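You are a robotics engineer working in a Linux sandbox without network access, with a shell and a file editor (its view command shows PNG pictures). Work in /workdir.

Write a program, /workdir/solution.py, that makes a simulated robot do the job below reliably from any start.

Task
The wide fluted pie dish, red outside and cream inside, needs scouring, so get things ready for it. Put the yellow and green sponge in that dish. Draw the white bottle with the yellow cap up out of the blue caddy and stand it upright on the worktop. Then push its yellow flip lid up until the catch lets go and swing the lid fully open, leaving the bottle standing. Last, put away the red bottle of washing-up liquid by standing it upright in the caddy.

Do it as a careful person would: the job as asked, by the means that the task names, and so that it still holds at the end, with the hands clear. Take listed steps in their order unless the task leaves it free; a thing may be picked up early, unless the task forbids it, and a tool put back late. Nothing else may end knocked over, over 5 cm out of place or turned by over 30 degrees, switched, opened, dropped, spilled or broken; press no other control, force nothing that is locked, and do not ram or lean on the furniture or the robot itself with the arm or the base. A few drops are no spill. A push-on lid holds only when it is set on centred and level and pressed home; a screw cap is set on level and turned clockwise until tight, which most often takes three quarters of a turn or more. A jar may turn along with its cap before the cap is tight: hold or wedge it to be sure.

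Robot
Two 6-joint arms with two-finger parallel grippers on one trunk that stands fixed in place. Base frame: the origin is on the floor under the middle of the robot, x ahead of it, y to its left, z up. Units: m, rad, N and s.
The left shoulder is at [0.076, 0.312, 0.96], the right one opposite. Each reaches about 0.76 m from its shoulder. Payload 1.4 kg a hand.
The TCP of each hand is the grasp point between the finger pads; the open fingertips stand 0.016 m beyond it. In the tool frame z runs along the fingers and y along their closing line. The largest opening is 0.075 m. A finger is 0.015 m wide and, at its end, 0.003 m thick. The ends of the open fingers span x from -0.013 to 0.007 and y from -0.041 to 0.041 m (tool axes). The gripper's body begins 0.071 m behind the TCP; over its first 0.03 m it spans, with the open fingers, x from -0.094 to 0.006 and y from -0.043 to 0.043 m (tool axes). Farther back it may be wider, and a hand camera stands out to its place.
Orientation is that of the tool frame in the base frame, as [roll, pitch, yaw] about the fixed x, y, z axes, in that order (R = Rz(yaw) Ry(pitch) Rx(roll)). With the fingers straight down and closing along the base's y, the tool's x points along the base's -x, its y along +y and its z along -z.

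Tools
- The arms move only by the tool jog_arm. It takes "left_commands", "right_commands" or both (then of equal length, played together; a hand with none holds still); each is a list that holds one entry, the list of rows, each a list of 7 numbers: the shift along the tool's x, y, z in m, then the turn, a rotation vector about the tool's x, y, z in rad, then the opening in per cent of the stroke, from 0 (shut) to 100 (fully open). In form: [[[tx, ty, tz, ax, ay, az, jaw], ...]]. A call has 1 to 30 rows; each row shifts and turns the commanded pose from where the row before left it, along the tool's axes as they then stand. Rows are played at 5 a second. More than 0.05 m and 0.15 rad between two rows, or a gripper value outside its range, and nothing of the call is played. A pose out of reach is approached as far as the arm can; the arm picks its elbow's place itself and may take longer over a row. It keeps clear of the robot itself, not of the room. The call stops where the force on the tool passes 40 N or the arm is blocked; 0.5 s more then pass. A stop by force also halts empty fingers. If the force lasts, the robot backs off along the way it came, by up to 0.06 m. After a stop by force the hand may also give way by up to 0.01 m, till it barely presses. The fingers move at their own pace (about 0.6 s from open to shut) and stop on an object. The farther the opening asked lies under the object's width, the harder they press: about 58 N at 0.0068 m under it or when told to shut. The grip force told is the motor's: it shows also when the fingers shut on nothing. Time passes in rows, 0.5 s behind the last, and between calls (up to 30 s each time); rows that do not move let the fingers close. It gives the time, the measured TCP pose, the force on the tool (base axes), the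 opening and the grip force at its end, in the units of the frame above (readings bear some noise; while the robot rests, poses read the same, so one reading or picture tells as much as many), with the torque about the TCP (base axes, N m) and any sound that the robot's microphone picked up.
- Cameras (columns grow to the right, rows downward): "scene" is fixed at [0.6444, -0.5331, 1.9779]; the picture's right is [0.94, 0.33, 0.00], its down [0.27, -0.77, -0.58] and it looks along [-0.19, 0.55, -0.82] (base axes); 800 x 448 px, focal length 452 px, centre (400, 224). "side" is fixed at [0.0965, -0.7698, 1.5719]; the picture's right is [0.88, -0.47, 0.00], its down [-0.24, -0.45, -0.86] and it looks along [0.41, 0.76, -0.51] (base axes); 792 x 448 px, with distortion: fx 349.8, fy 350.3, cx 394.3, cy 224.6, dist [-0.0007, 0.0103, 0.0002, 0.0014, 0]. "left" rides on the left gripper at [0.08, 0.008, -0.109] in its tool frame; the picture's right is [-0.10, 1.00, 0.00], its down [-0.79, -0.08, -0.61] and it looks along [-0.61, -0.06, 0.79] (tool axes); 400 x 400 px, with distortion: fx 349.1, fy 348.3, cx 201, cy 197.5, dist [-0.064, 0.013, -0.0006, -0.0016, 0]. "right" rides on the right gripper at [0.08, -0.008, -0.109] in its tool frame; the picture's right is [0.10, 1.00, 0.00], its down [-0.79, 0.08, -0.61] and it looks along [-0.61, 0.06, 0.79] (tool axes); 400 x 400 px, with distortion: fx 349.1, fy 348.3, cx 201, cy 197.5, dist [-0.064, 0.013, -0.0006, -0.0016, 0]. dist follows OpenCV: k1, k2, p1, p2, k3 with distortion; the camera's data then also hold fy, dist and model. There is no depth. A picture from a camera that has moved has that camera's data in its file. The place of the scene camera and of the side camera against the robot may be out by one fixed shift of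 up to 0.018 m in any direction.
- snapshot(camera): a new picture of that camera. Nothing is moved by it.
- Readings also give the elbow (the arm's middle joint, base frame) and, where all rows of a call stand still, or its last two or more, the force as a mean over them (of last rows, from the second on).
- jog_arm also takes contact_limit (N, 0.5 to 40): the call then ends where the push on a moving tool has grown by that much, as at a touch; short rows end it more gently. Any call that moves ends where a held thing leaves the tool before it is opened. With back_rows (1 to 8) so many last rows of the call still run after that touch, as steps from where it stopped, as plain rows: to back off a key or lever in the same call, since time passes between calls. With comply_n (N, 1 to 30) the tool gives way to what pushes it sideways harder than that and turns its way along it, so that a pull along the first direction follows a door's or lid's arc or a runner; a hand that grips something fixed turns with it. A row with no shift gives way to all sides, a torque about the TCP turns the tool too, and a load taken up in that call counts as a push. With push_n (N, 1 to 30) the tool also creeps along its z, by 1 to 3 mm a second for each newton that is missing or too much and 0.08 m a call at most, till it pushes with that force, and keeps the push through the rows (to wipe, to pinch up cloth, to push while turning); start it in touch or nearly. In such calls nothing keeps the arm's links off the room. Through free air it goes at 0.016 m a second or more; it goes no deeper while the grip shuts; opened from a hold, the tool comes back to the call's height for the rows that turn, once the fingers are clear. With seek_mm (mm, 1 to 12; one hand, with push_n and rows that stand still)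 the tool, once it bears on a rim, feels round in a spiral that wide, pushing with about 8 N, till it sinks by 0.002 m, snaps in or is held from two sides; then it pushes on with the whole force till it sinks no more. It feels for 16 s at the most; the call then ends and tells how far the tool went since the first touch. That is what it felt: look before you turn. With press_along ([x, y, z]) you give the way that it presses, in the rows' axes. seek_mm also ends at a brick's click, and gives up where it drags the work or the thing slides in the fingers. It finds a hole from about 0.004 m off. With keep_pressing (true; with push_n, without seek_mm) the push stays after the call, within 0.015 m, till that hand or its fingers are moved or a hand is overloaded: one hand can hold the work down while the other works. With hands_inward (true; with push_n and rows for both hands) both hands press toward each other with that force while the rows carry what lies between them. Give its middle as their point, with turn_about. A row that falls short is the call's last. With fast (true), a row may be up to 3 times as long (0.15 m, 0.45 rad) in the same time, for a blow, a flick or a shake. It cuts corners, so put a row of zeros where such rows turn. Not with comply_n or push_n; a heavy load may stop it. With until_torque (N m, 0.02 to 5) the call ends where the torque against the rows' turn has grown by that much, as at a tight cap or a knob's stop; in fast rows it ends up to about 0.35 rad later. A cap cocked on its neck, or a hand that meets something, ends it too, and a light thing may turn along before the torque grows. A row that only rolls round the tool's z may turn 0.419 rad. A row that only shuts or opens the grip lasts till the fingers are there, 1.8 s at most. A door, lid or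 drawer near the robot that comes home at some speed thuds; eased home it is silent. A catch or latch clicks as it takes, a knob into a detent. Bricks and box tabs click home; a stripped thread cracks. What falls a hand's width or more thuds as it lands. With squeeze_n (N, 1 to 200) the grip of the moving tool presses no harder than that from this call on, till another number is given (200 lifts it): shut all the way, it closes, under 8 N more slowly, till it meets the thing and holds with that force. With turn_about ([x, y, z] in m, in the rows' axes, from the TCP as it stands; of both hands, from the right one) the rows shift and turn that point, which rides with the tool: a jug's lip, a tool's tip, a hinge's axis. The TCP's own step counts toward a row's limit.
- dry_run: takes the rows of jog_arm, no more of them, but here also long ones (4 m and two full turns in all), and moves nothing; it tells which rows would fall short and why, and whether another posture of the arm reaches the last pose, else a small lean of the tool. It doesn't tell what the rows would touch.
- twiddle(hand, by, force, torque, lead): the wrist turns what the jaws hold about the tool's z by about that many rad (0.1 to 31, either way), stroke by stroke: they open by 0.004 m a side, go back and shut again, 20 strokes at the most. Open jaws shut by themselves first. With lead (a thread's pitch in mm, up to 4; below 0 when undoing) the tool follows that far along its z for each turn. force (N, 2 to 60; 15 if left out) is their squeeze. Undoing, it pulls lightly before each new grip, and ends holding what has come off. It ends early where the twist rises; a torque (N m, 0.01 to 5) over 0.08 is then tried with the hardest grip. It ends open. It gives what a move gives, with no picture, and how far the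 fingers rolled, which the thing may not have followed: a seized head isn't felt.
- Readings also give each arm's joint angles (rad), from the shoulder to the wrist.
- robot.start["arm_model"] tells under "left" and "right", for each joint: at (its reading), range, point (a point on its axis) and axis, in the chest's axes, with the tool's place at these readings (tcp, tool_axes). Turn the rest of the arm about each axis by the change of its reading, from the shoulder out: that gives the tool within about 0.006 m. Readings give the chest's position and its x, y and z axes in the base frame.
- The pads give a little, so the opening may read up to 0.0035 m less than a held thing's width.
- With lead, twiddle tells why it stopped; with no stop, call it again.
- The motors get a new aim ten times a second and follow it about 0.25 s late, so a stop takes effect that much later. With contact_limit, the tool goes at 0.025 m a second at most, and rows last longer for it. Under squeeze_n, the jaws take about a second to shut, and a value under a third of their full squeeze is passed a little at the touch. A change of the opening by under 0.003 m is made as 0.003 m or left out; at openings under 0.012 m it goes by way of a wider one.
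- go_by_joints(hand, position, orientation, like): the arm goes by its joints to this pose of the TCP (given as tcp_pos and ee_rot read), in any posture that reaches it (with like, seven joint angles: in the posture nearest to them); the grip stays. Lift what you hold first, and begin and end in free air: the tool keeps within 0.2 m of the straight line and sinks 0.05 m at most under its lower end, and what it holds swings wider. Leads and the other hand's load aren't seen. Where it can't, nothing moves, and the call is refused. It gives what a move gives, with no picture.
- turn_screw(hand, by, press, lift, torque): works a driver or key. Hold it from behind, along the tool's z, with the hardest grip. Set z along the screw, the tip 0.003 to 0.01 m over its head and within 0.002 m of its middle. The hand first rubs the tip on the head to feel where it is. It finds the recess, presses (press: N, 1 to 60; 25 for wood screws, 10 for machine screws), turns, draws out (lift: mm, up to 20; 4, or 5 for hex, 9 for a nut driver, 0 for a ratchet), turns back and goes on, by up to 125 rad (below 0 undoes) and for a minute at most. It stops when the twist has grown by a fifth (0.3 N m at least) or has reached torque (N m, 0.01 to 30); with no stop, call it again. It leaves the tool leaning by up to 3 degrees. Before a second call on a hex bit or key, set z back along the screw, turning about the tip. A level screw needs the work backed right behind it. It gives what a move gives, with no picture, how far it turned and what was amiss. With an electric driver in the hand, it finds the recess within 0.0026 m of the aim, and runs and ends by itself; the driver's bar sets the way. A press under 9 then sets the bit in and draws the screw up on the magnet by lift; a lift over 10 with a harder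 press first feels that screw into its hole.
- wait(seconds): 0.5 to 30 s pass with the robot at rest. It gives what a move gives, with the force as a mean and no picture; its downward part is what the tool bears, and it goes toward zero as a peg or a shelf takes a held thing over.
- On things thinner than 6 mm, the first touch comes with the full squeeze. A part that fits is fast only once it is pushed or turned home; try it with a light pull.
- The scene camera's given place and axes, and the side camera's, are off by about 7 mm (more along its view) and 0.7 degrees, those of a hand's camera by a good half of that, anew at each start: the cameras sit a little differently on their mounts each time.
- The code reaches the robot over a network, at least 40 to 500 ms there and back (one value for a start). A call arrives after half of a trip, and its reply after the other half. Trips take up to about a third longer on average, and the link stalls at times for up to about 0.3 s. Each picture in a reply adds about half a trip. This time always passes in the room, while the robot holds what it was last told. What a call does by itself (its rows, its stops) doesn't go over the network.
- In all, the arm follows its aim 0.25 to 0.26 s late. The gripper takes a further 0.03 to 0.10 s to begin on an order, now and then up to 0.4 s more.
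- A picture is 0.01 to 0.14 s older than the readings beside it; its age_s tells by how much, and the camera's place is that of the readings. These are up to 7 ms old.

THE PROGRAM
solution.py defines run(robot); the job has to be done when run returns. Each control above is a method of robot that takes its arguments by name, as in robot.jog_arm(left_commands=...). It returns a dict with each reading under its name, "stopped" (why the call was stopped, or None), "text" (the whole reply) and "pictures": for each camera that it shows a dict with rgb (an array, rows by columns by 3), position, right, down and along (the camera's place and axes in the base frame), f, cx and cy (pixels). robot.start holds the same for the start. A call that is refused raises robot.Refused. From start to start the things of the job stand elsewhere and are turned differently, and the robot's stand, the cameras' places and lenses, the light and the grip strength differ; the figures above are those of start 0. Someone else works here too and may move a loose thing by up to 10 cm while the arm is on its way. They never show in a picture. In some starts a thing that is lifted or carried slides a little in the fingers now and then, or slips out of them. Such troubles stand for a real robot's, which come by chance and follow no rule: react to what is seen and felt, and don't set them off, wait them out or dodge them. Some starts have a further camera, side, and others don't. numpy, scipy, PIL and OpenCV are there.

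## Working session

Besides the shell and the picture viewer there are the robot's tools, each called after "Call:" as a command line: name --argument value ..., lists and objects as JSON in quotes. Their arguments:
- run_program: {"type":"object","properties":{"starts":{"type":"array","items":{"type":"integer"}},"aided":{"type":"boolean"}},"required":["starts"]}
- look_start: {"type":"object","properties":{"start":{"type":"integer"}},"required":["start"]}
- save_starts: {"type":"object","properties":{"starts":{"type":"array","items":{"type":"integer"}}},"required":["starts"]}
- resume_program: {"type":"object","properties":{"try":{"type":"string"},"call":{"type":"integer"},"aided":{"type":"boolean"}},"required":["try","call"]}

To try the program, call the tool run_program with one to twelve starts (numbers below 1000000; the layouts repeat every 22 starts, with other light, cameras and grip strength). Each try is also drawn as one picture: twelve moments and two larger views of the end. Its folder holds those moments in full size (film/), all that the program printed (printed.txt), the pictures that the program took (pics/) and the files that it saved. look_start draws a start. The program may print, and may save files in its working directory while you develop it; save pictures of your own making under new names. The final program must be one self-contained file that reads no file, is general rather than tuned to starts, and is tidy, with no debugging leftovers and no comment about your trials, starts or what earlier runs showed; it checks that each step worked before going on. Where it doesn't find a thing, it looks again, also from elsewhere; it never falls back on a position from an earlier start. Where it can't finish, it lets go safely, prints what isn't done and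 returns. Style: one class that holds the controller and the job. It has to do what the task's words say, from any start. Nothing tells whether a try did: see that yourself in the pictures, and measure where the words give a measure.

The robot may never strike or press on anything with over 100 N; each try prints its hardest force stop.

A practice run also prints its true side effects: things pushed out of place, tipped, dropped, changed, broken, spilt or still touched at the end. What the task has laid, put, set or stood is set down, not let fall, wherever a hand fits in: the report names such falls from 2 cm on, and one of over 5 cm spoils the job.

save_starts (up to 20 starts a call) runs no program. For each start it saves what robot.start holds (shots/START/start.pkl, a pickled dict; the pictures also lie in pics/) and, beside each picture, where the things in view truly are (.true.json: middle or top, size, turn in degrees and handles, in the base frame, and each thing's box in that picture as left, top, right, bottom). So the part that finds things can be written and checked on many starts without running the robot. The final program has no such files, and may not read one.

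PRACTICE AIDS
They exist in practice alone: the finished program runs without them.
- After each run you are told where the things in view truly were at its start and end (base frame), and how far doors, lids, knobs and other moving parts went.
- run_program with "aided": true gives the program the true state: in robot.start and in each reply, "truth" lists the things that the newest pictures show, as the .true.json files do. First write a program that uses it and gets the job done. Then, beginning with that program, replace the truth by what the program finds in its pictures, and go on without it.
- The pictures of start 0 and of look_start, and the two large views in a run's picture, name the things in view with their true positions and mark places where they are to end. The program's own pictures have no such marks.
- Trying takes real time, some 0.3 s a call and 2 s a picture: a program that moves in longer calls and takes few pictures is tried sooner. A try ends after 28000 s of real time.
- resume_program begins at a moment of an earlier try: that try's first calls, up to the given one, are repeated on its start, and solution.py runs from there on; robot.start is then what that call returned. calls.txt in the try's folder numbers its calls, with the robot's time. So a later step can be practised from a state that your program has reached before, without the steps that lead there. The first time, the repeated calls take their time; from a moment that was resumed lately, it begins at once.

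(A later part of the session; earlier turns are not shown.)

Call:
run_program --starts '[181,182,183,184,185,186,187,188,189,190,191]'

```text
start 181: the program ran to its end; ended at 443 s after 155 calls; force stops 0; side effects: none; picture: runs/068_start181/film.png
truly, at the start (base frame, m): sponge middle [0.414, -0.078, 0.939]; pie dish middle [0.684, -0.297, 0.945], turned 107.0 degrees; cream cleaner middle [0.541, 0.134, 1.03], turned -90.0 degrees; main worktop top [0.74, -0.16, 0.923], turned -90.0 degrees; cream cleaner flip lid middle [0.541, 0.134, 1.137], turned to -0.0 degrees (shut 0.0, open 150.0); washing-up liquid middle [0.429, -0.289, 1.035], turned 172.0 degrees; carry caddy middle [0.6, 0.224, 1.028], turned -90.0 degrees; grey-blue bowl middle [0.55, -0.566, 0.965], turned -90.0 degrees; cutlery drawer middle [0.575, 0.399, 0.718], slid to 0.0 (shut 0.0, open 0.42)
truly, at the end (base frame, m): sponge middle [0.673, -0.279, 0.946]; pie dish middle [0.684, -0.297, 0.945], turned 106.0 degrees; cream cleaner middle [0.458, -0.09, 1.026], turned -64.0 degrees; main worktop top [0.74, -0.16, 0.923], turned -90.0 degrees; cream cleaner flip lid middle [0.494, -0.072, 1.137], turned to 150.0 degrees (shut 0.0, open 150.0); washing-up liquid middle [0.537, 0.104, 1.039], turned 149.0 degrees; carry caddy middle [0.6, 0.224, 1.028], turned -90.0 degrees; grey-blue bowl middle [0.55, -0.566, 0.965], turned -90.0 degrees
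truly, parts that move: cream cleaner flip lid turns from 0 (shut) to 150 (open) degrees: -0 at the start, -0 to 150 on the way, 150 at the end; cutlery drawer slides from 0 (shut) to 420 (open) mm: 0 at the start, 0 to 0 on the way, 0 at the end; front lid clip turns from 0 (shut) to 90 (open) degrees: 0 at the start, 0 to 0 on the way, 0 at the end; left lid clip turns from 0 (shut) to 90 (open) degrees: 0 at the start, 0 to 0 on the way, 0 at the end; right lid clip turns from 0 (shut) to 90 (open) degrees: 0 at the start, 0 to 0 on the way, 0 at the end; back lid clip turns from 0 (shut) to 90 (open) degrees: 0 at the start, 0 to 0 on the way, 0 at the end
Next: put the sponge in the dish
Next: put the sponge in the dish
Next: stand the white bottle on the worktop
Next: open the flip lid
Next: stand the red bottle in the caddy
The job is done.

start 182: the program ran to its end; ended at 405 s after 141 calls; force stops 0; side effects: none; picture: runs/068_start182/film.png
truly, at the start (base frame, m): sponge middle [0.411, -0.125, 0.939]; pie dish middle [0.742, -0.341, 0.945], turned -94.0 degrees; cream cleaner middle [0.541, 0.103, 1.03], turned -90.0 degrees; main worktop top [0.74, -0.16, 0.923], turned -90.0 degrees; cream cleaner flip lid middle [0.541, 0.103, 1.137], turned to -0.0 degrees (shut 0.0, open 150.0); washing-up liquid middle [0.508, -0.249, 1.035], turned 34.0 degrees; carry caddy middle [0.6, 0.193, 1.028], turned -90.0 degrees; cutlery drawer middle [0.575, 0.399, 0.718], slid to 0.0 (shut 0.0, open 0.42); grey-blue bowl middle [0.55, -0.597, 0.965], turned -90.0 degrees
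truly, at the end (base frame, m): sponge middle [0.749, -0.333, 0.946]; pie dish middle [0.742, -0.341, 0.945], turned -94.0 degrees; cream cleaner middle [0.421, -0.09, 1.026], turned -59.0 degrees; main worktop top [0.74, -0.16, 0.923], turned -90.0 degrees; cream cleaner flip lid middle [0.455, -0.07, 1.137], turned to 150.0 degrees (shut 0.0, open 150.0); washing-up liquid middle [0.519, 0.131, 1.039], turned 76.0 degrees; carry caddy middle [0.6, 0.193, 1.028], turned -90.0 degrees; grey-blue bowl middle [0.55, -0.597, 0.965], turned -90.0 degrees
truly, parts that move: cream cleaner flip lid turns from 0 (shut) to 150 (open) degrees: -0 at the start, -0 to 150 on the way, 150 at the end; cutlery drawer slides from 0 (shut) to 420 (open) mm: 0 at the start, 0 to 0 on the way, 0 at the end; right lid clip turns from 0 (shut) to 90 (open) degrees: 0 at the start, 0 to 0 on the way, 0 at the end; front lid clip turns from 0 (shut) to 90 (open) degrees: 0 at the start, 0 to 0 on the way, 0 at the end; back lid clip turns from 0 (shut) to 90 (open) degrees: 0 at the start, 0 to 0 on the way, 0 at the end
Next: put the sponge in the dish
Next: stand the white bottle on the worktop
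Trouble: the left arm stopped: stopped (left hand): the held thing left the tool; the commanded pose is now the measured one
Next: stand the white bottle on the worktop
Next: open the flip lid
Next: stand the red bottle in the caddy
The job is done.

start 183: the program ran to its end; ended at 443 s after 149 calls; force stops 0; side effects: none; picture: runs/068_start183/film.png
truly, at the start (base frame, m): sponge middle [0.408, 0.067, 0.939]; pie dish middle [0.705, -0.071, 0.945], turned 6.0 degrees; cream cleaner middle [0.541, 0.201, 1.03], turned -90.0 degrees; main worktop top [0.74, -0.06, 0.923], turned -90.0 degrees; cream cleaner flip lid middle [0.541, 0.201, 1.137], turned to -0.0 degrees (shut 0.0, open 150.0); washing-up liquid middle [0.512, -0.247, 1.035], turned 93.0 degrees; carry caddy middle [0.6, 0.291, 1.028], turned -90.0 degrees; grey-blue bowl middle [0.55, -0.499, 0.965], turned -90.0 degrees; cutlery drawer middle [0.575, 0.499, 0.718], slid to 0.0 (shut 0.0, open 0.42)
truly, at the end (base frame, m): sponge middle [0.698, -0.056, 0.946]; pie dish middle [0.705, -0.071, 0.945], turned 6.0 degrees; cream cleaner middle [0.416, -0.109, 1.026], turned -82.0 degrees; main worktop top [0.74, -0.06, 0.923], turned -90.0 degrees; cream cleaner flip lid middle [0.455, -0.103, 1.137], turned to 150.0 degrees (shut 0.0, open 150.0); washing-up liquid middle [0.54, 0.315, 1.039], turned 99.0 degrees; carry caddy middle [0.6, 0.291, 1.028], turned -90.0 degrees; grey-blue bowl middle [0.55, -0.499, 0.965], turned -90.0 degrees
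truly, parts that move: cream cleaner flip lid turns from 0 (shut) to 150 (open) degrees: -0 at the start, -0 to 150 on the way, 150 at the end; cutlery drawer slides from 0 (shut) to 420 (open) mm: 0 at the start, 0 to 0 on the way, 0 at the end; front lid clip turns from 0 (shut) to 90 (open) degrees: 0 at the start, 0 to 0 on the way, 0 at the end; right lid clip turns from 0 (shut) to 90 (open) degrees: 0 at the start, 0 to 0 on the way, 0 at the end; left lid clip turns from 0 (shut) to 90 (open) degrees: 0 at the start, 0 to 0 on the way, 0 at the end; back lid clip turns from 0 (shut) to 90 (open) degrees: 0 at the start, 0 to 0 on the way, 0 at the end
Next: put the sponge in the dish
Next: stand the white bottle on the worktop
Next: open the flip lid
Next: stand the red bottle in the caddy
Next: stand the red bottle in the caddy
The job is done.

start 184: the program ran to its end; ended at 450 s after 147 calls; force stops 0; side effects: none; picture: runs/068_start184/film.png
truly, at the start (base frame, m): sponge middle [0.438, -0.108, 0.939]; pie dish middle [0.666, -0.339, 0.945], turned -97.0 degrees; cream cleaner middle [0.541, 0.075, 1.03], turned -90.0 degrees; cream cleaner flip lid middle [0.541, 0.075, 1.137], turned to -0.0 degrees (shut 0.0, open 150.0); washing-up liquid middle [0.427, -0.231, 1.035], turned 68.0 degrees; carry caddy middle [0.6, 0.165, 1.028], turned -90.0 degrees; cutlery drawer middle [0.575, 0.349, 0.718], slid to 0.0 (shut 0.0, open 0.42); grey-blue bowl middle [0.55, -0.625, 0.965], turned -90.0 degrees
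truly, at the end (base frame, m): sponge middle [0.652, -0.34, 0.946]; pie dish middle [0.666, -0.339, 0.945], turned -97.0 degrees; cream cleaner middle [0.444, -0.121, 1.026], turned -63.0 degrees; cream cleaner flip lid middle [0.479, -0.103, 1.137], turned to 150.0 degrees (shut 0.0, open 150.0); washing-up liquid middle [0.523, 0.105, 1.039], turned 102.0 degrees; carry caddy middle [0.6, 0.165, 1.028], turned -90.0 degrees
truly, parts that move: cream cleaner flip lid turns from 0 (shut) to 150 (open) degrees: -0 at the start, -0 to 150 on the way, 150 at the end; cutlery drawer slides from 0 (shut) to 420 (open) mm: 0 at the start, 0 to 0 on the way, 0 at the end; front lid clip turns from 0 (shut) to 90 (open) degrees: 0 at the start, 0 to 0 on the way, 0 at the end; kitchen scale tare button slides from 0 (shut) to 2 (open) mm: -0 at the start, -0 to -0 on the way, -0 at the end; right lid clip turns from 0 (shut) to 90 (open) degrees: 0 at the start, 0 to 0 on the way, 0 at the end
Next: put the sponge in the dish
Next: stand the white bottle on the worktop
Next: stand the white bottle on the worktop
Next: open the flip lid
Next: stand the red bottle in the caddy
The job is done.

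start 185: the program ran to its end; ended at 351 s after 116 calls; force stops 0; side effects: none; picture: runs/068_start185/film.png
truly, at the start (base frame, m): sponge middle [0.432, -0.074, 0.939]; pie dish middle [0.669, -0.247, 0.945], turned 93.0 degrees; cream cleaner middle [0.489, 0.15, 1.03], turned -90.0 degrees; main worktop top [0.74, -0.16, 0.923], turned -90.0 degrees; cream cleaner flip lid middle [0.489, 0.15, 1.137], turned to -0.0 degrees (shut 0.0, open 150.0); washing-up liquid middle [0.471, -0.319, 1.035], turned 81.0 degrees; carry caddy middle [0.548, 0.24, 1.028], turned -90.0 degrees; grey-blue bowl middle [0.498, -0.55, 0.965], turned -90.0 degrees; left crockery cupboard door middle [0.409, -0.176, 0.462], turned to 0.0 degrees (shut 0.0, open 100.0)
truly, at the end (base frame, m): sponge middle [0.651, -0.228, 0.946]; pie dish middle [0.669, -0.247, 0.945], turned 93.0 degrees; cream cleaner middle [0.44, -0.107, 1.026], turned -60.0 degrees; main worktop top [0.74, -0.16, 0.923], turned -90.0 degrees; cream cleaner flip lid middle [0.474, -0.087, 1.137], turned to 150.0 degrees (shut 0.0, open 150.0); washing-up liquid middle [0.463, 0.154, 1.039], turned 100.0 degrees; carry caddy middle [0.548, 0.24, 1.028], turned -90.0 degrees; grey-blue bowl middle [0.498, -0.55, 0.965], turned -90.0 degrees
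truly, parts that move: cream cleaner flip lid turns from 0 (shut) to 150 (open) degrees: -0 at the start, -0 to 150 on the way, 150 at the end; left crockery cupboard door turns from 0 (shut) to 100 (open) degrees: 0 at the start, 0 to 0 on the way, 0 at the end; cutlery drawer slides from 0 (shut) to 420 (open) mm: 0 at the start, 0 to 0 on the way, 0 at the end; front lid clip turns from 0 (shut) to 90 (open) degrees: 0 at the start, 0 to 0 on the way, 0 at the end; right lid clip turns from 0 (shut) to 90 (open) degrees: 0 at the start, 0 to 0 on the way, 0 at the end; kitchen scale tare button slides from 0 (shut) to 2 (open) mm: -0 at the start, -0 to -0 on the way, -0 at the end; left lid clip turns from 0 (shut) to 90 (open) degrees: 0 at the start, 0 to 0 on the way, 0 at the end; back lid clip turns from 0 (shut) to 90 (open) degrees: 0 at the start, 0 to 0 on the way, 0 at the end
Next: put the sponge in the dish
Next: stand the white bottle on the worktop
Next: open the flip lid
Next: stand the red bottle in the caddy
The job is done.

start 186: the program ran to its end; ended at 487 s after 157 calls; force stops 0; side effects: none; picture: runs/068_start186/film.png
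truly, at the start (base frame, m): sponge middle [0.479, -0.108, 0.939]; pie dish middle [0.713, -0.224, 0.945], turned 17.0 degrees; cream cleaner middle [0.541, 0.127, 1.03], turned -90.0 degrees; main worktop top [0.74, -0.16, 0.923], turned -90.0 degrees; cream cleaner flip lid middle [0.541, 0.127, 1.137], turned to -0.0 degrees (shut 0.0, open 150.0); washing-up liquid middle [0.432, -0.241, 1.035], turned -61.0 degrees; carry caddy middle [0.6, 0.217, 1.028], turned -90.0 degrees; grey-blue bowl middle [0.55, -0.573, 0.965], turned -90.0 degrees; cutlery drawer middle [0.575, 0.399, 0.718], slid to 0.0 (shut 0.0, open 0.42)
truly, at the end (base frame, m): sponge middle [0.701, -0.239, 0.946]; pie dish middle [0.713, -0.224, 0.945], turned 17.0 degrees; cream cleaner middle [0.423, -0.094, 1.026], turned -65.0 degrees; main worktop top [0.74, -0.16, 0.923], turned -90.0 degrees; cream cleaner flip lid middle [0.458, -0.078, 1.137], turned to 150.0 degrees (shut 0.0, open 150.0); washing-up liquid middle [0.539, 0.216, 1.039], turned 29.0 degrees; carry caddy middle [0.6, 0.217, 1.028], turned -90.0 degrees; grey-blue bowl middle [0.55, -0.573, 0.965], turned -90.0 degrees
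truly, parts that move: cream cleaner flip lid turns from 0 (shut) to 150 (open) degrees: -0 at the start, -0 to 150 on the way, 150 at the end; cutlery drawer slides from 0 (shut) to 420 (open) mm: 0 at the start, 0 to 0 on the way, 0 at the end; front lid clip turns from 0 (shut) to 90 (open) degrees: 0 at the start, 0 to 0 on the way, 0 at the end; left lid clip turns from 0 (shut) to 90 (open) degrees: 0 at the start, 0 to 0 on the way, 0 at the end; right lid clip turns from 0 (shut) to 90 (open) degrees: 0 at the start, 0 to 0 on the way, 0 at the end; kitchen scale tare button slides from 0 (shut) to 2 (open) mm: -0 at the start, -0 to -0 on the way, -0 at the end; back lid clip turns from 0 (shut) to 90 (open) degrees: 0 at the start, 0 to 0 on the way, 0 at the end
Next: put the sponge in the dish
Next: put the sponge in the dish
Next: stand the white bottle on the worktop
Next: open the flip lid
Next: stand the red bottle in the caddy
Trouble: the right arm stopped: stopped in row 1 (right hand): the held thing left the tool; the commanded pose is now the measured one
Next: stand the red bottle in the caddy
The job is done.

start 187: the program ran to its end; ended at 483 s after 145 calls; force stops 0; side effects: none; picture: runs/068_start187/film.png
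truly, at the start (base frame, m): sponge middle [0.487, -0.106, 0.939]; pie dish middle [0.704, -0.288, 0.945], turned -80.0 degrees; cream cleaner middle [0.541, 0.085, 1.03], turned -90.0 degrees; main worktop top [0.74, -0.26, 0.923], turned -90.0 degrees; cream cleaner flip lid middle [0.541, 0.085, 1.137], turned to -0.0 degrees (shut 0.0, open 150.0); washing-up liquid middle [0.506, -0.329, 1.035], turned -106.0 degrees; carry caddy middle [0.6, 0.175, 1.028], turned -90.0 degrees; cutlery drawer middle [0.575, 0.299, 0.718], slid to 0.0 (shut 0.0, open 0.42); grey-blue bowl middle [0.55, -0.615, 0.965], turned -90.0 degrees; left crockery cupboard door middle [0.409, -0.276, 0.462], turned to 0.0 degrees (shut 0.0, open 100.0)
truly, at the end (base frame, m): sponge middle [0.693, -0.283, 0.946]; pie dish middle [0.704, -0.288, 0.945], turned -80.0 degrees; cream cleaner middle [0.417, -0.128, 1.026], turned -66.0 degrees; main worktop top [0.74, -0.26, 0.923], turned -90.0 degrees; cream cleaner flip lid middle [0.453, -0.111, 1.137], turned to 150.0 degrees (shut 0.0, open 150.0); washing-up liquid middle [0.543, 0.107, 1.039], turned -119.0 degrees; carry caddy middle [0.6, 0.175, 1.028], turned -90.0 degrees
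truly, parts that move: cream cleaner flip lid turns from 0 (shut) to 150 (open) degrees: -0 at the start, -0 to 150 on the way, 150 at the end; cutlery drawer slides from 0 (shut) to 420 (open) mm: 0 at the start, 0 to 0 on the way, 0 at the end; left crockery cupboard door turns from 0 (shut) to 100 (open) degrees: 0 at the start, 0 to 0 on the way, 0 at the end; kitchen scale tare button slides from 0 (shut) to 2 (open) mm: -0 at the start, -0 to -0 on the way, -0 at the end; front lid clip turns from 0 (shut) to 90 (open) degrees: 0 at the start, 0 to 0 on the way, 0 at the end; left lid clip turns from 0 (shut) to 90 (open) degrees: 0 at the start, 0 to 0 on the way, 0 at the end; right lid clip turns from 0 (shut) to 90 (open) degrees: 0 at the start, 0 to 0 on the way, 0 at the end; back lid clip turns from 0 (shut) to 90 (open) degrees: 0 at the start, 0 to 0 on the way, 0 at the end
Next: put the sponge in the dish
Next: put the sponge in the dish
Next: stand the white bottle on the worktop
Next: open the flip lid
Next: stand the red bottle in the caddy
The job is done.

start 188: the program ran to its end; ended at 413 s after 135 calls; force stops 0; side effects: none; picture: runs/068_start188/film.png
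truly, at the start (base frame, m): sponge middle [0.441, -0.105, 0.939]; pie dish middle [0.652, -0.14, 0.945], turned -174.0 degrees; cream cleaner middle [0.505, 0.15, 1.03], turned -90.0 degrees; main worktop top [0.74, -0.16, 0.923], turned -90.0 degrees; cream cleaner flip lid middle [0.505, 0.15, 1.137], turned to -0.0 degrees (shut 0.0, open 150.0); washing-up liquid middle [0.454, -0.269, 1.035], turned 164.0 degrees; carry caddy middle [0.564, 0.24, 1.028], turned -90.0 degrees; grey-blue bowl middle [0.514, -0.55, 0.965], turned -90.0 degrees
truly, at the end (base frame, m): sponge middle [0.64, -0.129, 0.946]; pie dish middle [0.652, -0.14, 0.945], turned -174.0 degrees; cream cleaner middle [0.446, -0.049, 1.026], turned -49.0 degrees; main worktop top [0.74, -0.16, 0.923], turned -90.0 degrees; cream cleaner flip lid middle [0.476, -0.023, 1.137], turned to 150.0 degrees (shut 0.0, open 150.0); washing-up liquid middle [0.503, 0.242, 1.039], turned -142.0 degrees; carry caddy middle [0.564, 0.24, 1.028], turned -90.0 degrees; grey-blue bowl middle [0.514, -0.55, 0.965], turned -90.0 degrees
truly, parts that move: cream cleaner flip lid turns from 0 (shut) to 150 (open) degrees: -0 at the start, -0 to 150 on the way, 150 at the end; cutlery drawer slides from 0 (shut) to 420 (open) mm: 0 at the start, 0 to 0 on the way, 0 at the end; front lid clip turns from 0 (shut) to 90 (open) degrees: 0 at the start, 0 to 0 on the way, 0 at the end; right lid clip turns from 0 (shut) to 90 (open) degrees: 0 at the start, 0 to 0 on the way, 0 at the end; left lid clip turns from 0 (shut) to 90 (open) degrees: 0 at the start, 0 to 0 on the way, 0 at the end; back lid clip turns from 0 (shut) to 90 (open) degrees: 0 at the start, 0 to 0 on the way, 0 at the end
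Next: put the sponge in the dish
Next: stand the white bottle on the worktop
Next: open the flip lid
Next: stand the red bottle in the caddy
The job is done.

start 189: the program ran to its end; ended at 403 s after 132 calls; force stops 0; side effects: none; picture: runs/068_start189/film.png
truly, at the start (base frame, m): sponge middle [0.485, -0.076, 0.939]; pie dish middle [0.698, -0.294, 0.945], turned 81.0 degrees; cream cleaner middle [0.541, 0.107, 1.03], turned -90.0 degrees; main worktop top [0.74, -0.16, 0.923], turned -90.0 degrees; cream cleaner flip lid middle [0.541, 0.107, 1.137], turned to -0.0 degrees (shut 0.0, open 150.0); washing-up liquid middle [0.461, -0.272, 1.035], turned -152.0 degrees; carry caddy middle [0.6, 0.197, 1.028], turned -90.0 degrees; cutlery drawer middle [0.575, 0.399, 0.718], slid to 0.0 (shut 0.0, open 0.42); grey-blue bowl middle [0.55, -0.593, 0.965], turned -90.0 degrees
truly, at the end (base frame, m): sponge middle [0.705, -0.303, 0.946]; pie dish middle [0.698, -0.294, 0.945], turned 81.0 degrees; cream cleaner middle [0.464, -0.071, 1.026], turned -66.0 degrees; main worktop top [0.74, -0.16, 0.923], turned -90.0 degrees; cream cleaner flip lid middle [0.5, -0.055, 1.137], turned to 150.0 degrees (shut 0.0, open 150.0); washing-up liquid middle [0.516, 0.198, 1.039], turned -98.0 degrees; carry caddy middle [0.6, 0.197, 1.028], turned -90.0 degrees; grey-blue bowl middle [0.55, -0.593, 0.965], turned -90.0 degrees
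truly, parts that move: cream cleaner flip lid turns from 0 (shut) to 150 (open) degrees: -0 at the start, -0 to 150 on the way, 150 at the end; cutlery drawer slides from 0 (shut) to 420 (open) mm: 0 at the start, 0 to 0 on the way, 0 at the end; front lid clip turns from 0 (shut) to 90 (open) degrees: 0 at the start, 0 to 0 on the way, 0 at the end; right lid clip turns from 0 (shut) to 90 (open) degrees: 0 at the start, 0 to 0 on the way, 0 at the end; back lid clip turns from 0 (shut) to 90 (open) degrees: 0 at the start, 0 to 0 on the way, 0 at the end; left lid clip turns from 0 (shut) to 90 (open) degrees: 0 at the start, 0 to 0 on the way, 0 at the end
Next: put the sponge in the dish
Next: stand the white bottle on the worktop
Next: open the flip lid
Next: stand the red bottle in the caddy
Trouble: a pose is out of reach of the left arm
Trouble: a pose is out of reach of the left arm
The job is done.

start 190: the program ran to its end; ended at 417 s after 146 calls; force stops 0; side effects: none; picture: runs/068_start190/film.png
truly, at the start (base frame, m): sponge middle [0.403, -0.041, 0.939]; pie dish middle [0.696, -0.283, 0.945], turned 12.0 degrees; cream cleaner middle [0.541, 0.095, 1.03], turned -90.0 degrees; main worktop top [0.74, -0.16, 0.923], turned -90.0 degrees; cream cleaner flip lid middle [0.541, 0.095, 1.137], turned to -0.0 degrees (shut 0.0, open 150.0); washing-up liquid middle [0.397, -0.287, 1.035], turned -70.0 degrees; carry caddy middle [0.6, 0.185, 1.028], turned -90.0 degrees; grey-blue bowl middle [0.55, -0.605, 0.965], turned -90.0 degrees; cutlery drawer middle [0.575, 0.399, 0.718], slid to 0.0 (shut 0.0, open 0.42)
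truly, at the end (base frame, m): sponge middle [0.686, -0.293, 0.946]; pie dish middle [0.696, -0.283, 0.945], turned 12.0 degrees; cream cleaner middle [0.439, -0.166, 1.026], turned -75.0 degrees; main worktop top [0.74, -0.16, 0.923], turned -90.0 degrees; cream cleaner flip lid middle [0.477, -0.156, 1.137], turned to 150.0 degrees (shut 0.0, open 150.0); washing-up liquid middle [0.539, 0.192, 1.039], turned 33.0 degrees; carry caddy middle [0.6, 0.185, 1.028], turned -90.0 degrees
truly, parts that move: cream cleaner flip lid turns from 0 (shut) to 150 (open) degrees: -0 at the start, -0 to 150 on the way, 150 at the end; cutlery drawer slides from 0 (shut) to 420 (open) mm: 0 at the start, 0 to 0 on the way, 0 at the end; front lid clip turns from 0 (shut) to 90 (open) degrees: 0 at the start, 0 to 0 on the way, 0 at the end; right lid clip turns from 0 (shut) to 90 (open) degrees: 0 at the start, 0 to 0 on the way, 0 at the end; kitchen scale tare button slides from 0 (shut) to 2 (open) mm: -0 at the start, -0 to -0 on the way, -0 at the end; left lid clip turns from 0 (shut) to 90 (open) degrees: 0 at the start, 0 to 0 on the way, 0 at the end; back lid clip turns from 0 (shut) to 90 (open) degrees: 0 at the start, 0 to 0 on the way, 0 at the end
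Next: put the sponge in the dish
Next: put the sponge in the dish
Next: stand the white bottle on the worktop
Next: open the flip lid
Next: stand the red bottle in the caddy
The job is done.

start 191: the program ran to its end; ended at 367 s after 129 calls; force stops 0; side effects: none; picture: runs/068_start191/film.png
truly, at the start (base frame, m): sponge middle [0.41, -0.259, 0.939]; pie dish middle [0.638, -0.473, 0.945], turned -173.0 degrees; cream cleaner middle [0.488, -0.05, 1.03], turned -90.0 degrees; main worktop top [0.74, -0.36, 0.923], turned -90.0 degrees; cream cleaner flip lid middle [0.488, -0.05, 1.137], turned to -0.0 degrees (shut 0.0, open 150.0); washing-up liquid middle [0.432, -0.473, 1.035], turned -130.0 degrees; carry caddy middle [0.547, 0.04, 1.028], turned -90.0 degrees; cutlery drawer middle [0.575, 0.199, 0.718], slid to 0.0 (shut 0.0, open 0.42); grey-blue bowl middle [0.497, -0.75, 0.965], turned -90.0 degrees; left crockery cupboard door middle [0.409, -0.376, 0.462], turned to 0.0 degrees (shut 0.0, open 100.0)
truly, at the end (base frame, m): sponge middle [0.636, -0.459, 0.946]; pie dish middle [0.638, -0.473, 0.945], turned -173.0 degrees; cream cleaner middle [0.435, -0.286, 1.026], turned -70.0 degrees; main worktop top [0.74, -0.36, 0.923], turned -90.0 degrees; cream cleaner flip lid middle [0.472, -0.272, 1.137], turned to 150.0 degrees (shut 0.0, open 150.0); washing-up liquid middle [0.478, 0.025, 1.039], turned -101.0 degrees; carry caddy middle [0.547, 0.04, 1.028], turned -90.0 degrees
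truly, parts that move: cream cleaner flip lid turns from 0 (shut) to 150 (open) degrees: -0 at the start, -0 to 150 on the way, 150 at the end; cutlery drawer slides from 0 (shut) to 420 (open) mm: 0 at the start, 0 to 0 on the way, 0 at the end; left crockery cupboard door turns from 0 (shut) to 100 (open) degrees: 0 at the start, 0 to 0 on the way, 0 at the end; front lid clip turns from 0 (shut) to 90 (open) degrees: 0 at the start, 0 to 0 on the way, 0 at the end; right lid clip turns from 0 (shut) to 90 (open) degrees: 0 at the start, 0 to 0 on the way, 0 at the end; back lid clip turns from 0 (shut) to 90 (open) degrees: 0 at the start, 0 to 0 on the way, 0 at the end; kitchen scale tare button slides from 0 (shut) to 2 (open) mm: -0 at the start, -0 to -0 on the way, -0 at the end
Next: put the sponge in the dish
Next: stand the white bottle on the worktop
Next: open the flip lid
Next: stand the red bottle in the caddy
The job is done.
```

View /workdir/runs/068_start189/film.png

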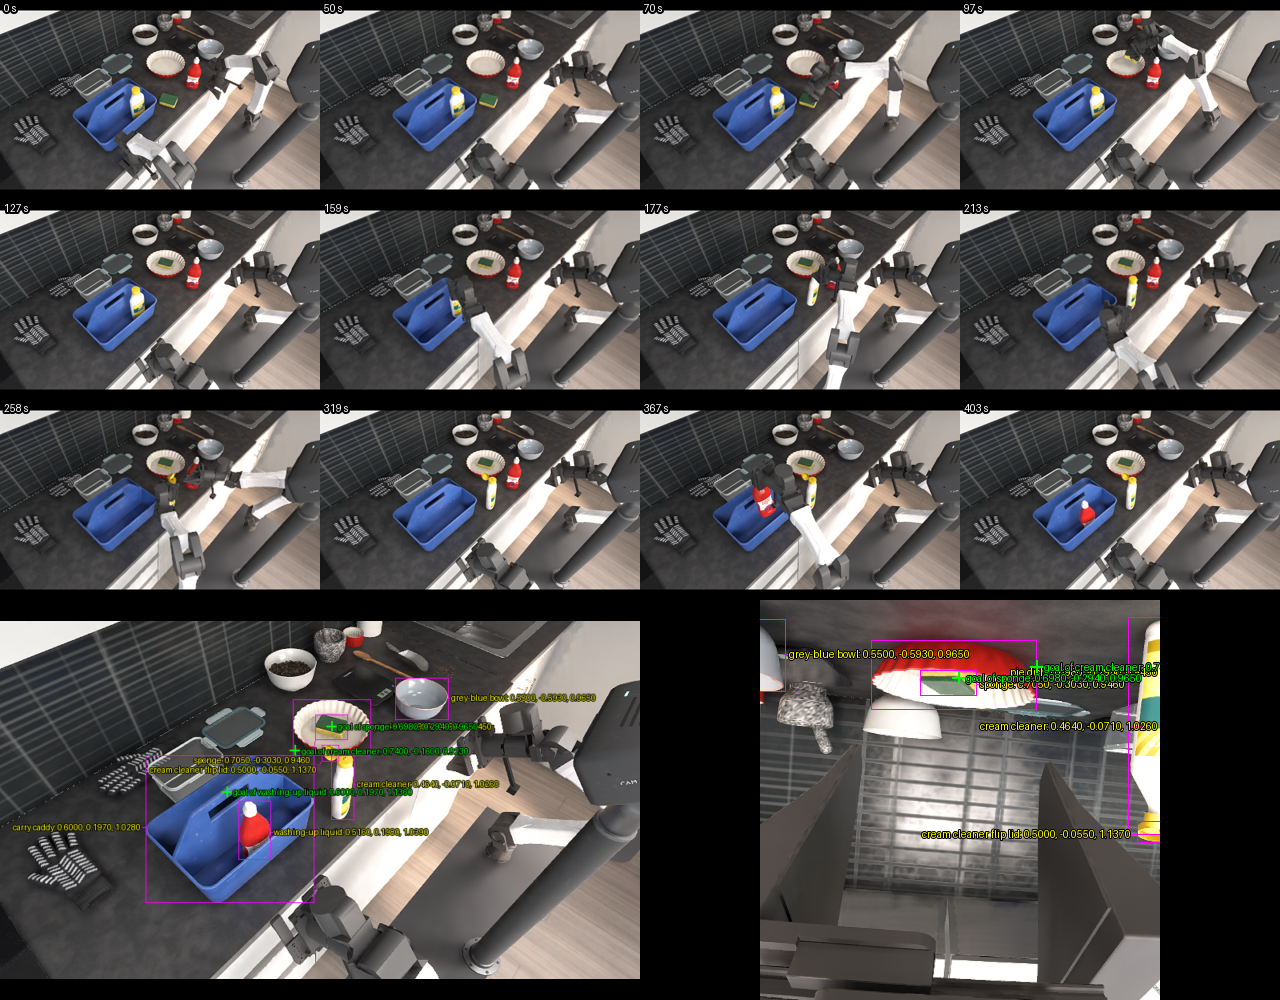

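```bash
cd /workdir && ls runs/068_start189 && tail -32 runs/068_start189/calls.txt | cut -c1-220 && sed -n 1,60p tools/replay.py
```

```text
calls.txt
film
film.png
pics
printed.txt
solution.py
101 332.2 s jog_arm
102 332.3 s snapshot
103 334.1 s snapshot
104 339.9 s jog_arm
105 340.0 s snapshot
106 346.9 s jog_arm
107 348.6 s jog_arm
108 349.6 s go_by_joints
109 350.4 s go_by_joints
110 351.7 s jog_arm
111 352.8 s jog_arm
112 352.9 s snapshot
113 362.2 s go_by_joints
114 363.2 s go_by_joints
115 364.3 s go_by_joints
116 365.1 s go_by_joints
117 366.2 s go_by_joints
118 367.1 s go_by_joints
119 367.3 s snapshot
120 376.4 s go_by_joints
121 376.5 s snapshot
122 378.5 s go_by_joints
123 379.5 s go_by_joints
124 380.6 s go_by_joints
125 381.4 s go_by_joints
126 383.9 s jog_arm
127 385.7 s jog_arm
128 387.3 s jog_arm
129 389.6 s jog_arm
130 389.7 s snapshot
131 403.2 s jog_arm
132 403.4 s snapshot
"""iterate over the snapshots of a dev run: yields (call, camera, Job with the state just before, truth states, lid)"""
from dims import *
import copy,job,re,os
KEY=dict(white='white bottle',red='red bottle')
def mm(v): return '('+','.join(f'{x*1e3:.0f}' for x in v)+')'
class R:
    class Refused(Exception): pass
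def shots(run):
    d=(glob.glob(f'/workdir/runs/{run}')+glob.glob(f'/workdir/runs/{run}*'))[0]; S=pickle.load(open(d+'/states.pkl','rb')); L=pickle.load(open(d+'/log.pkl','rb'))
    files=sorted(f for f in glob.glob(d+'/pics/*.png') if not os.path.basename(f).startswith('000'))
    calls=[int(l.split()[0]) for l in open(d+'/calls.txt') if 'snapshot' in l]
    first=min(S); calls=[c for c in calls if c>first]; files=files[-len(calls):]
    truth={}; reps=dict(L); done=-1
    for c,f in zip(calls,files):
        for n,rep in L:
            if n<=c and rep.get('truth'):
                t=rep['truth']
                for x in (t['things'] if isinstance(t,dict) else t): truth[x['name']]=x
        T={KEY.get(k,k):v for k,v in states(list(truth.values())).items()}
        k=max(n for n in S if n<c); old=copy.deepcopy(S[k]); r=R(); r.start=old['reading']; j=Job(r)
        arms=old.pop('arms')
        for h in arms: j.arms[h].__dict__.update(arms[h].__dict__)
        j.__dict__.update(old)
        p=json.load(open(f[:-4]+'.json')); p['rgb']=cv2.imread(f)[:,:,::-1].copy(); j.picture=lambda c,p=p:p; j.truth=dict(truth)
        yield c,f[:-4].split('_')[-1],j,T,truth.get('cream cleaner flip lid',{}).get('now')
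```

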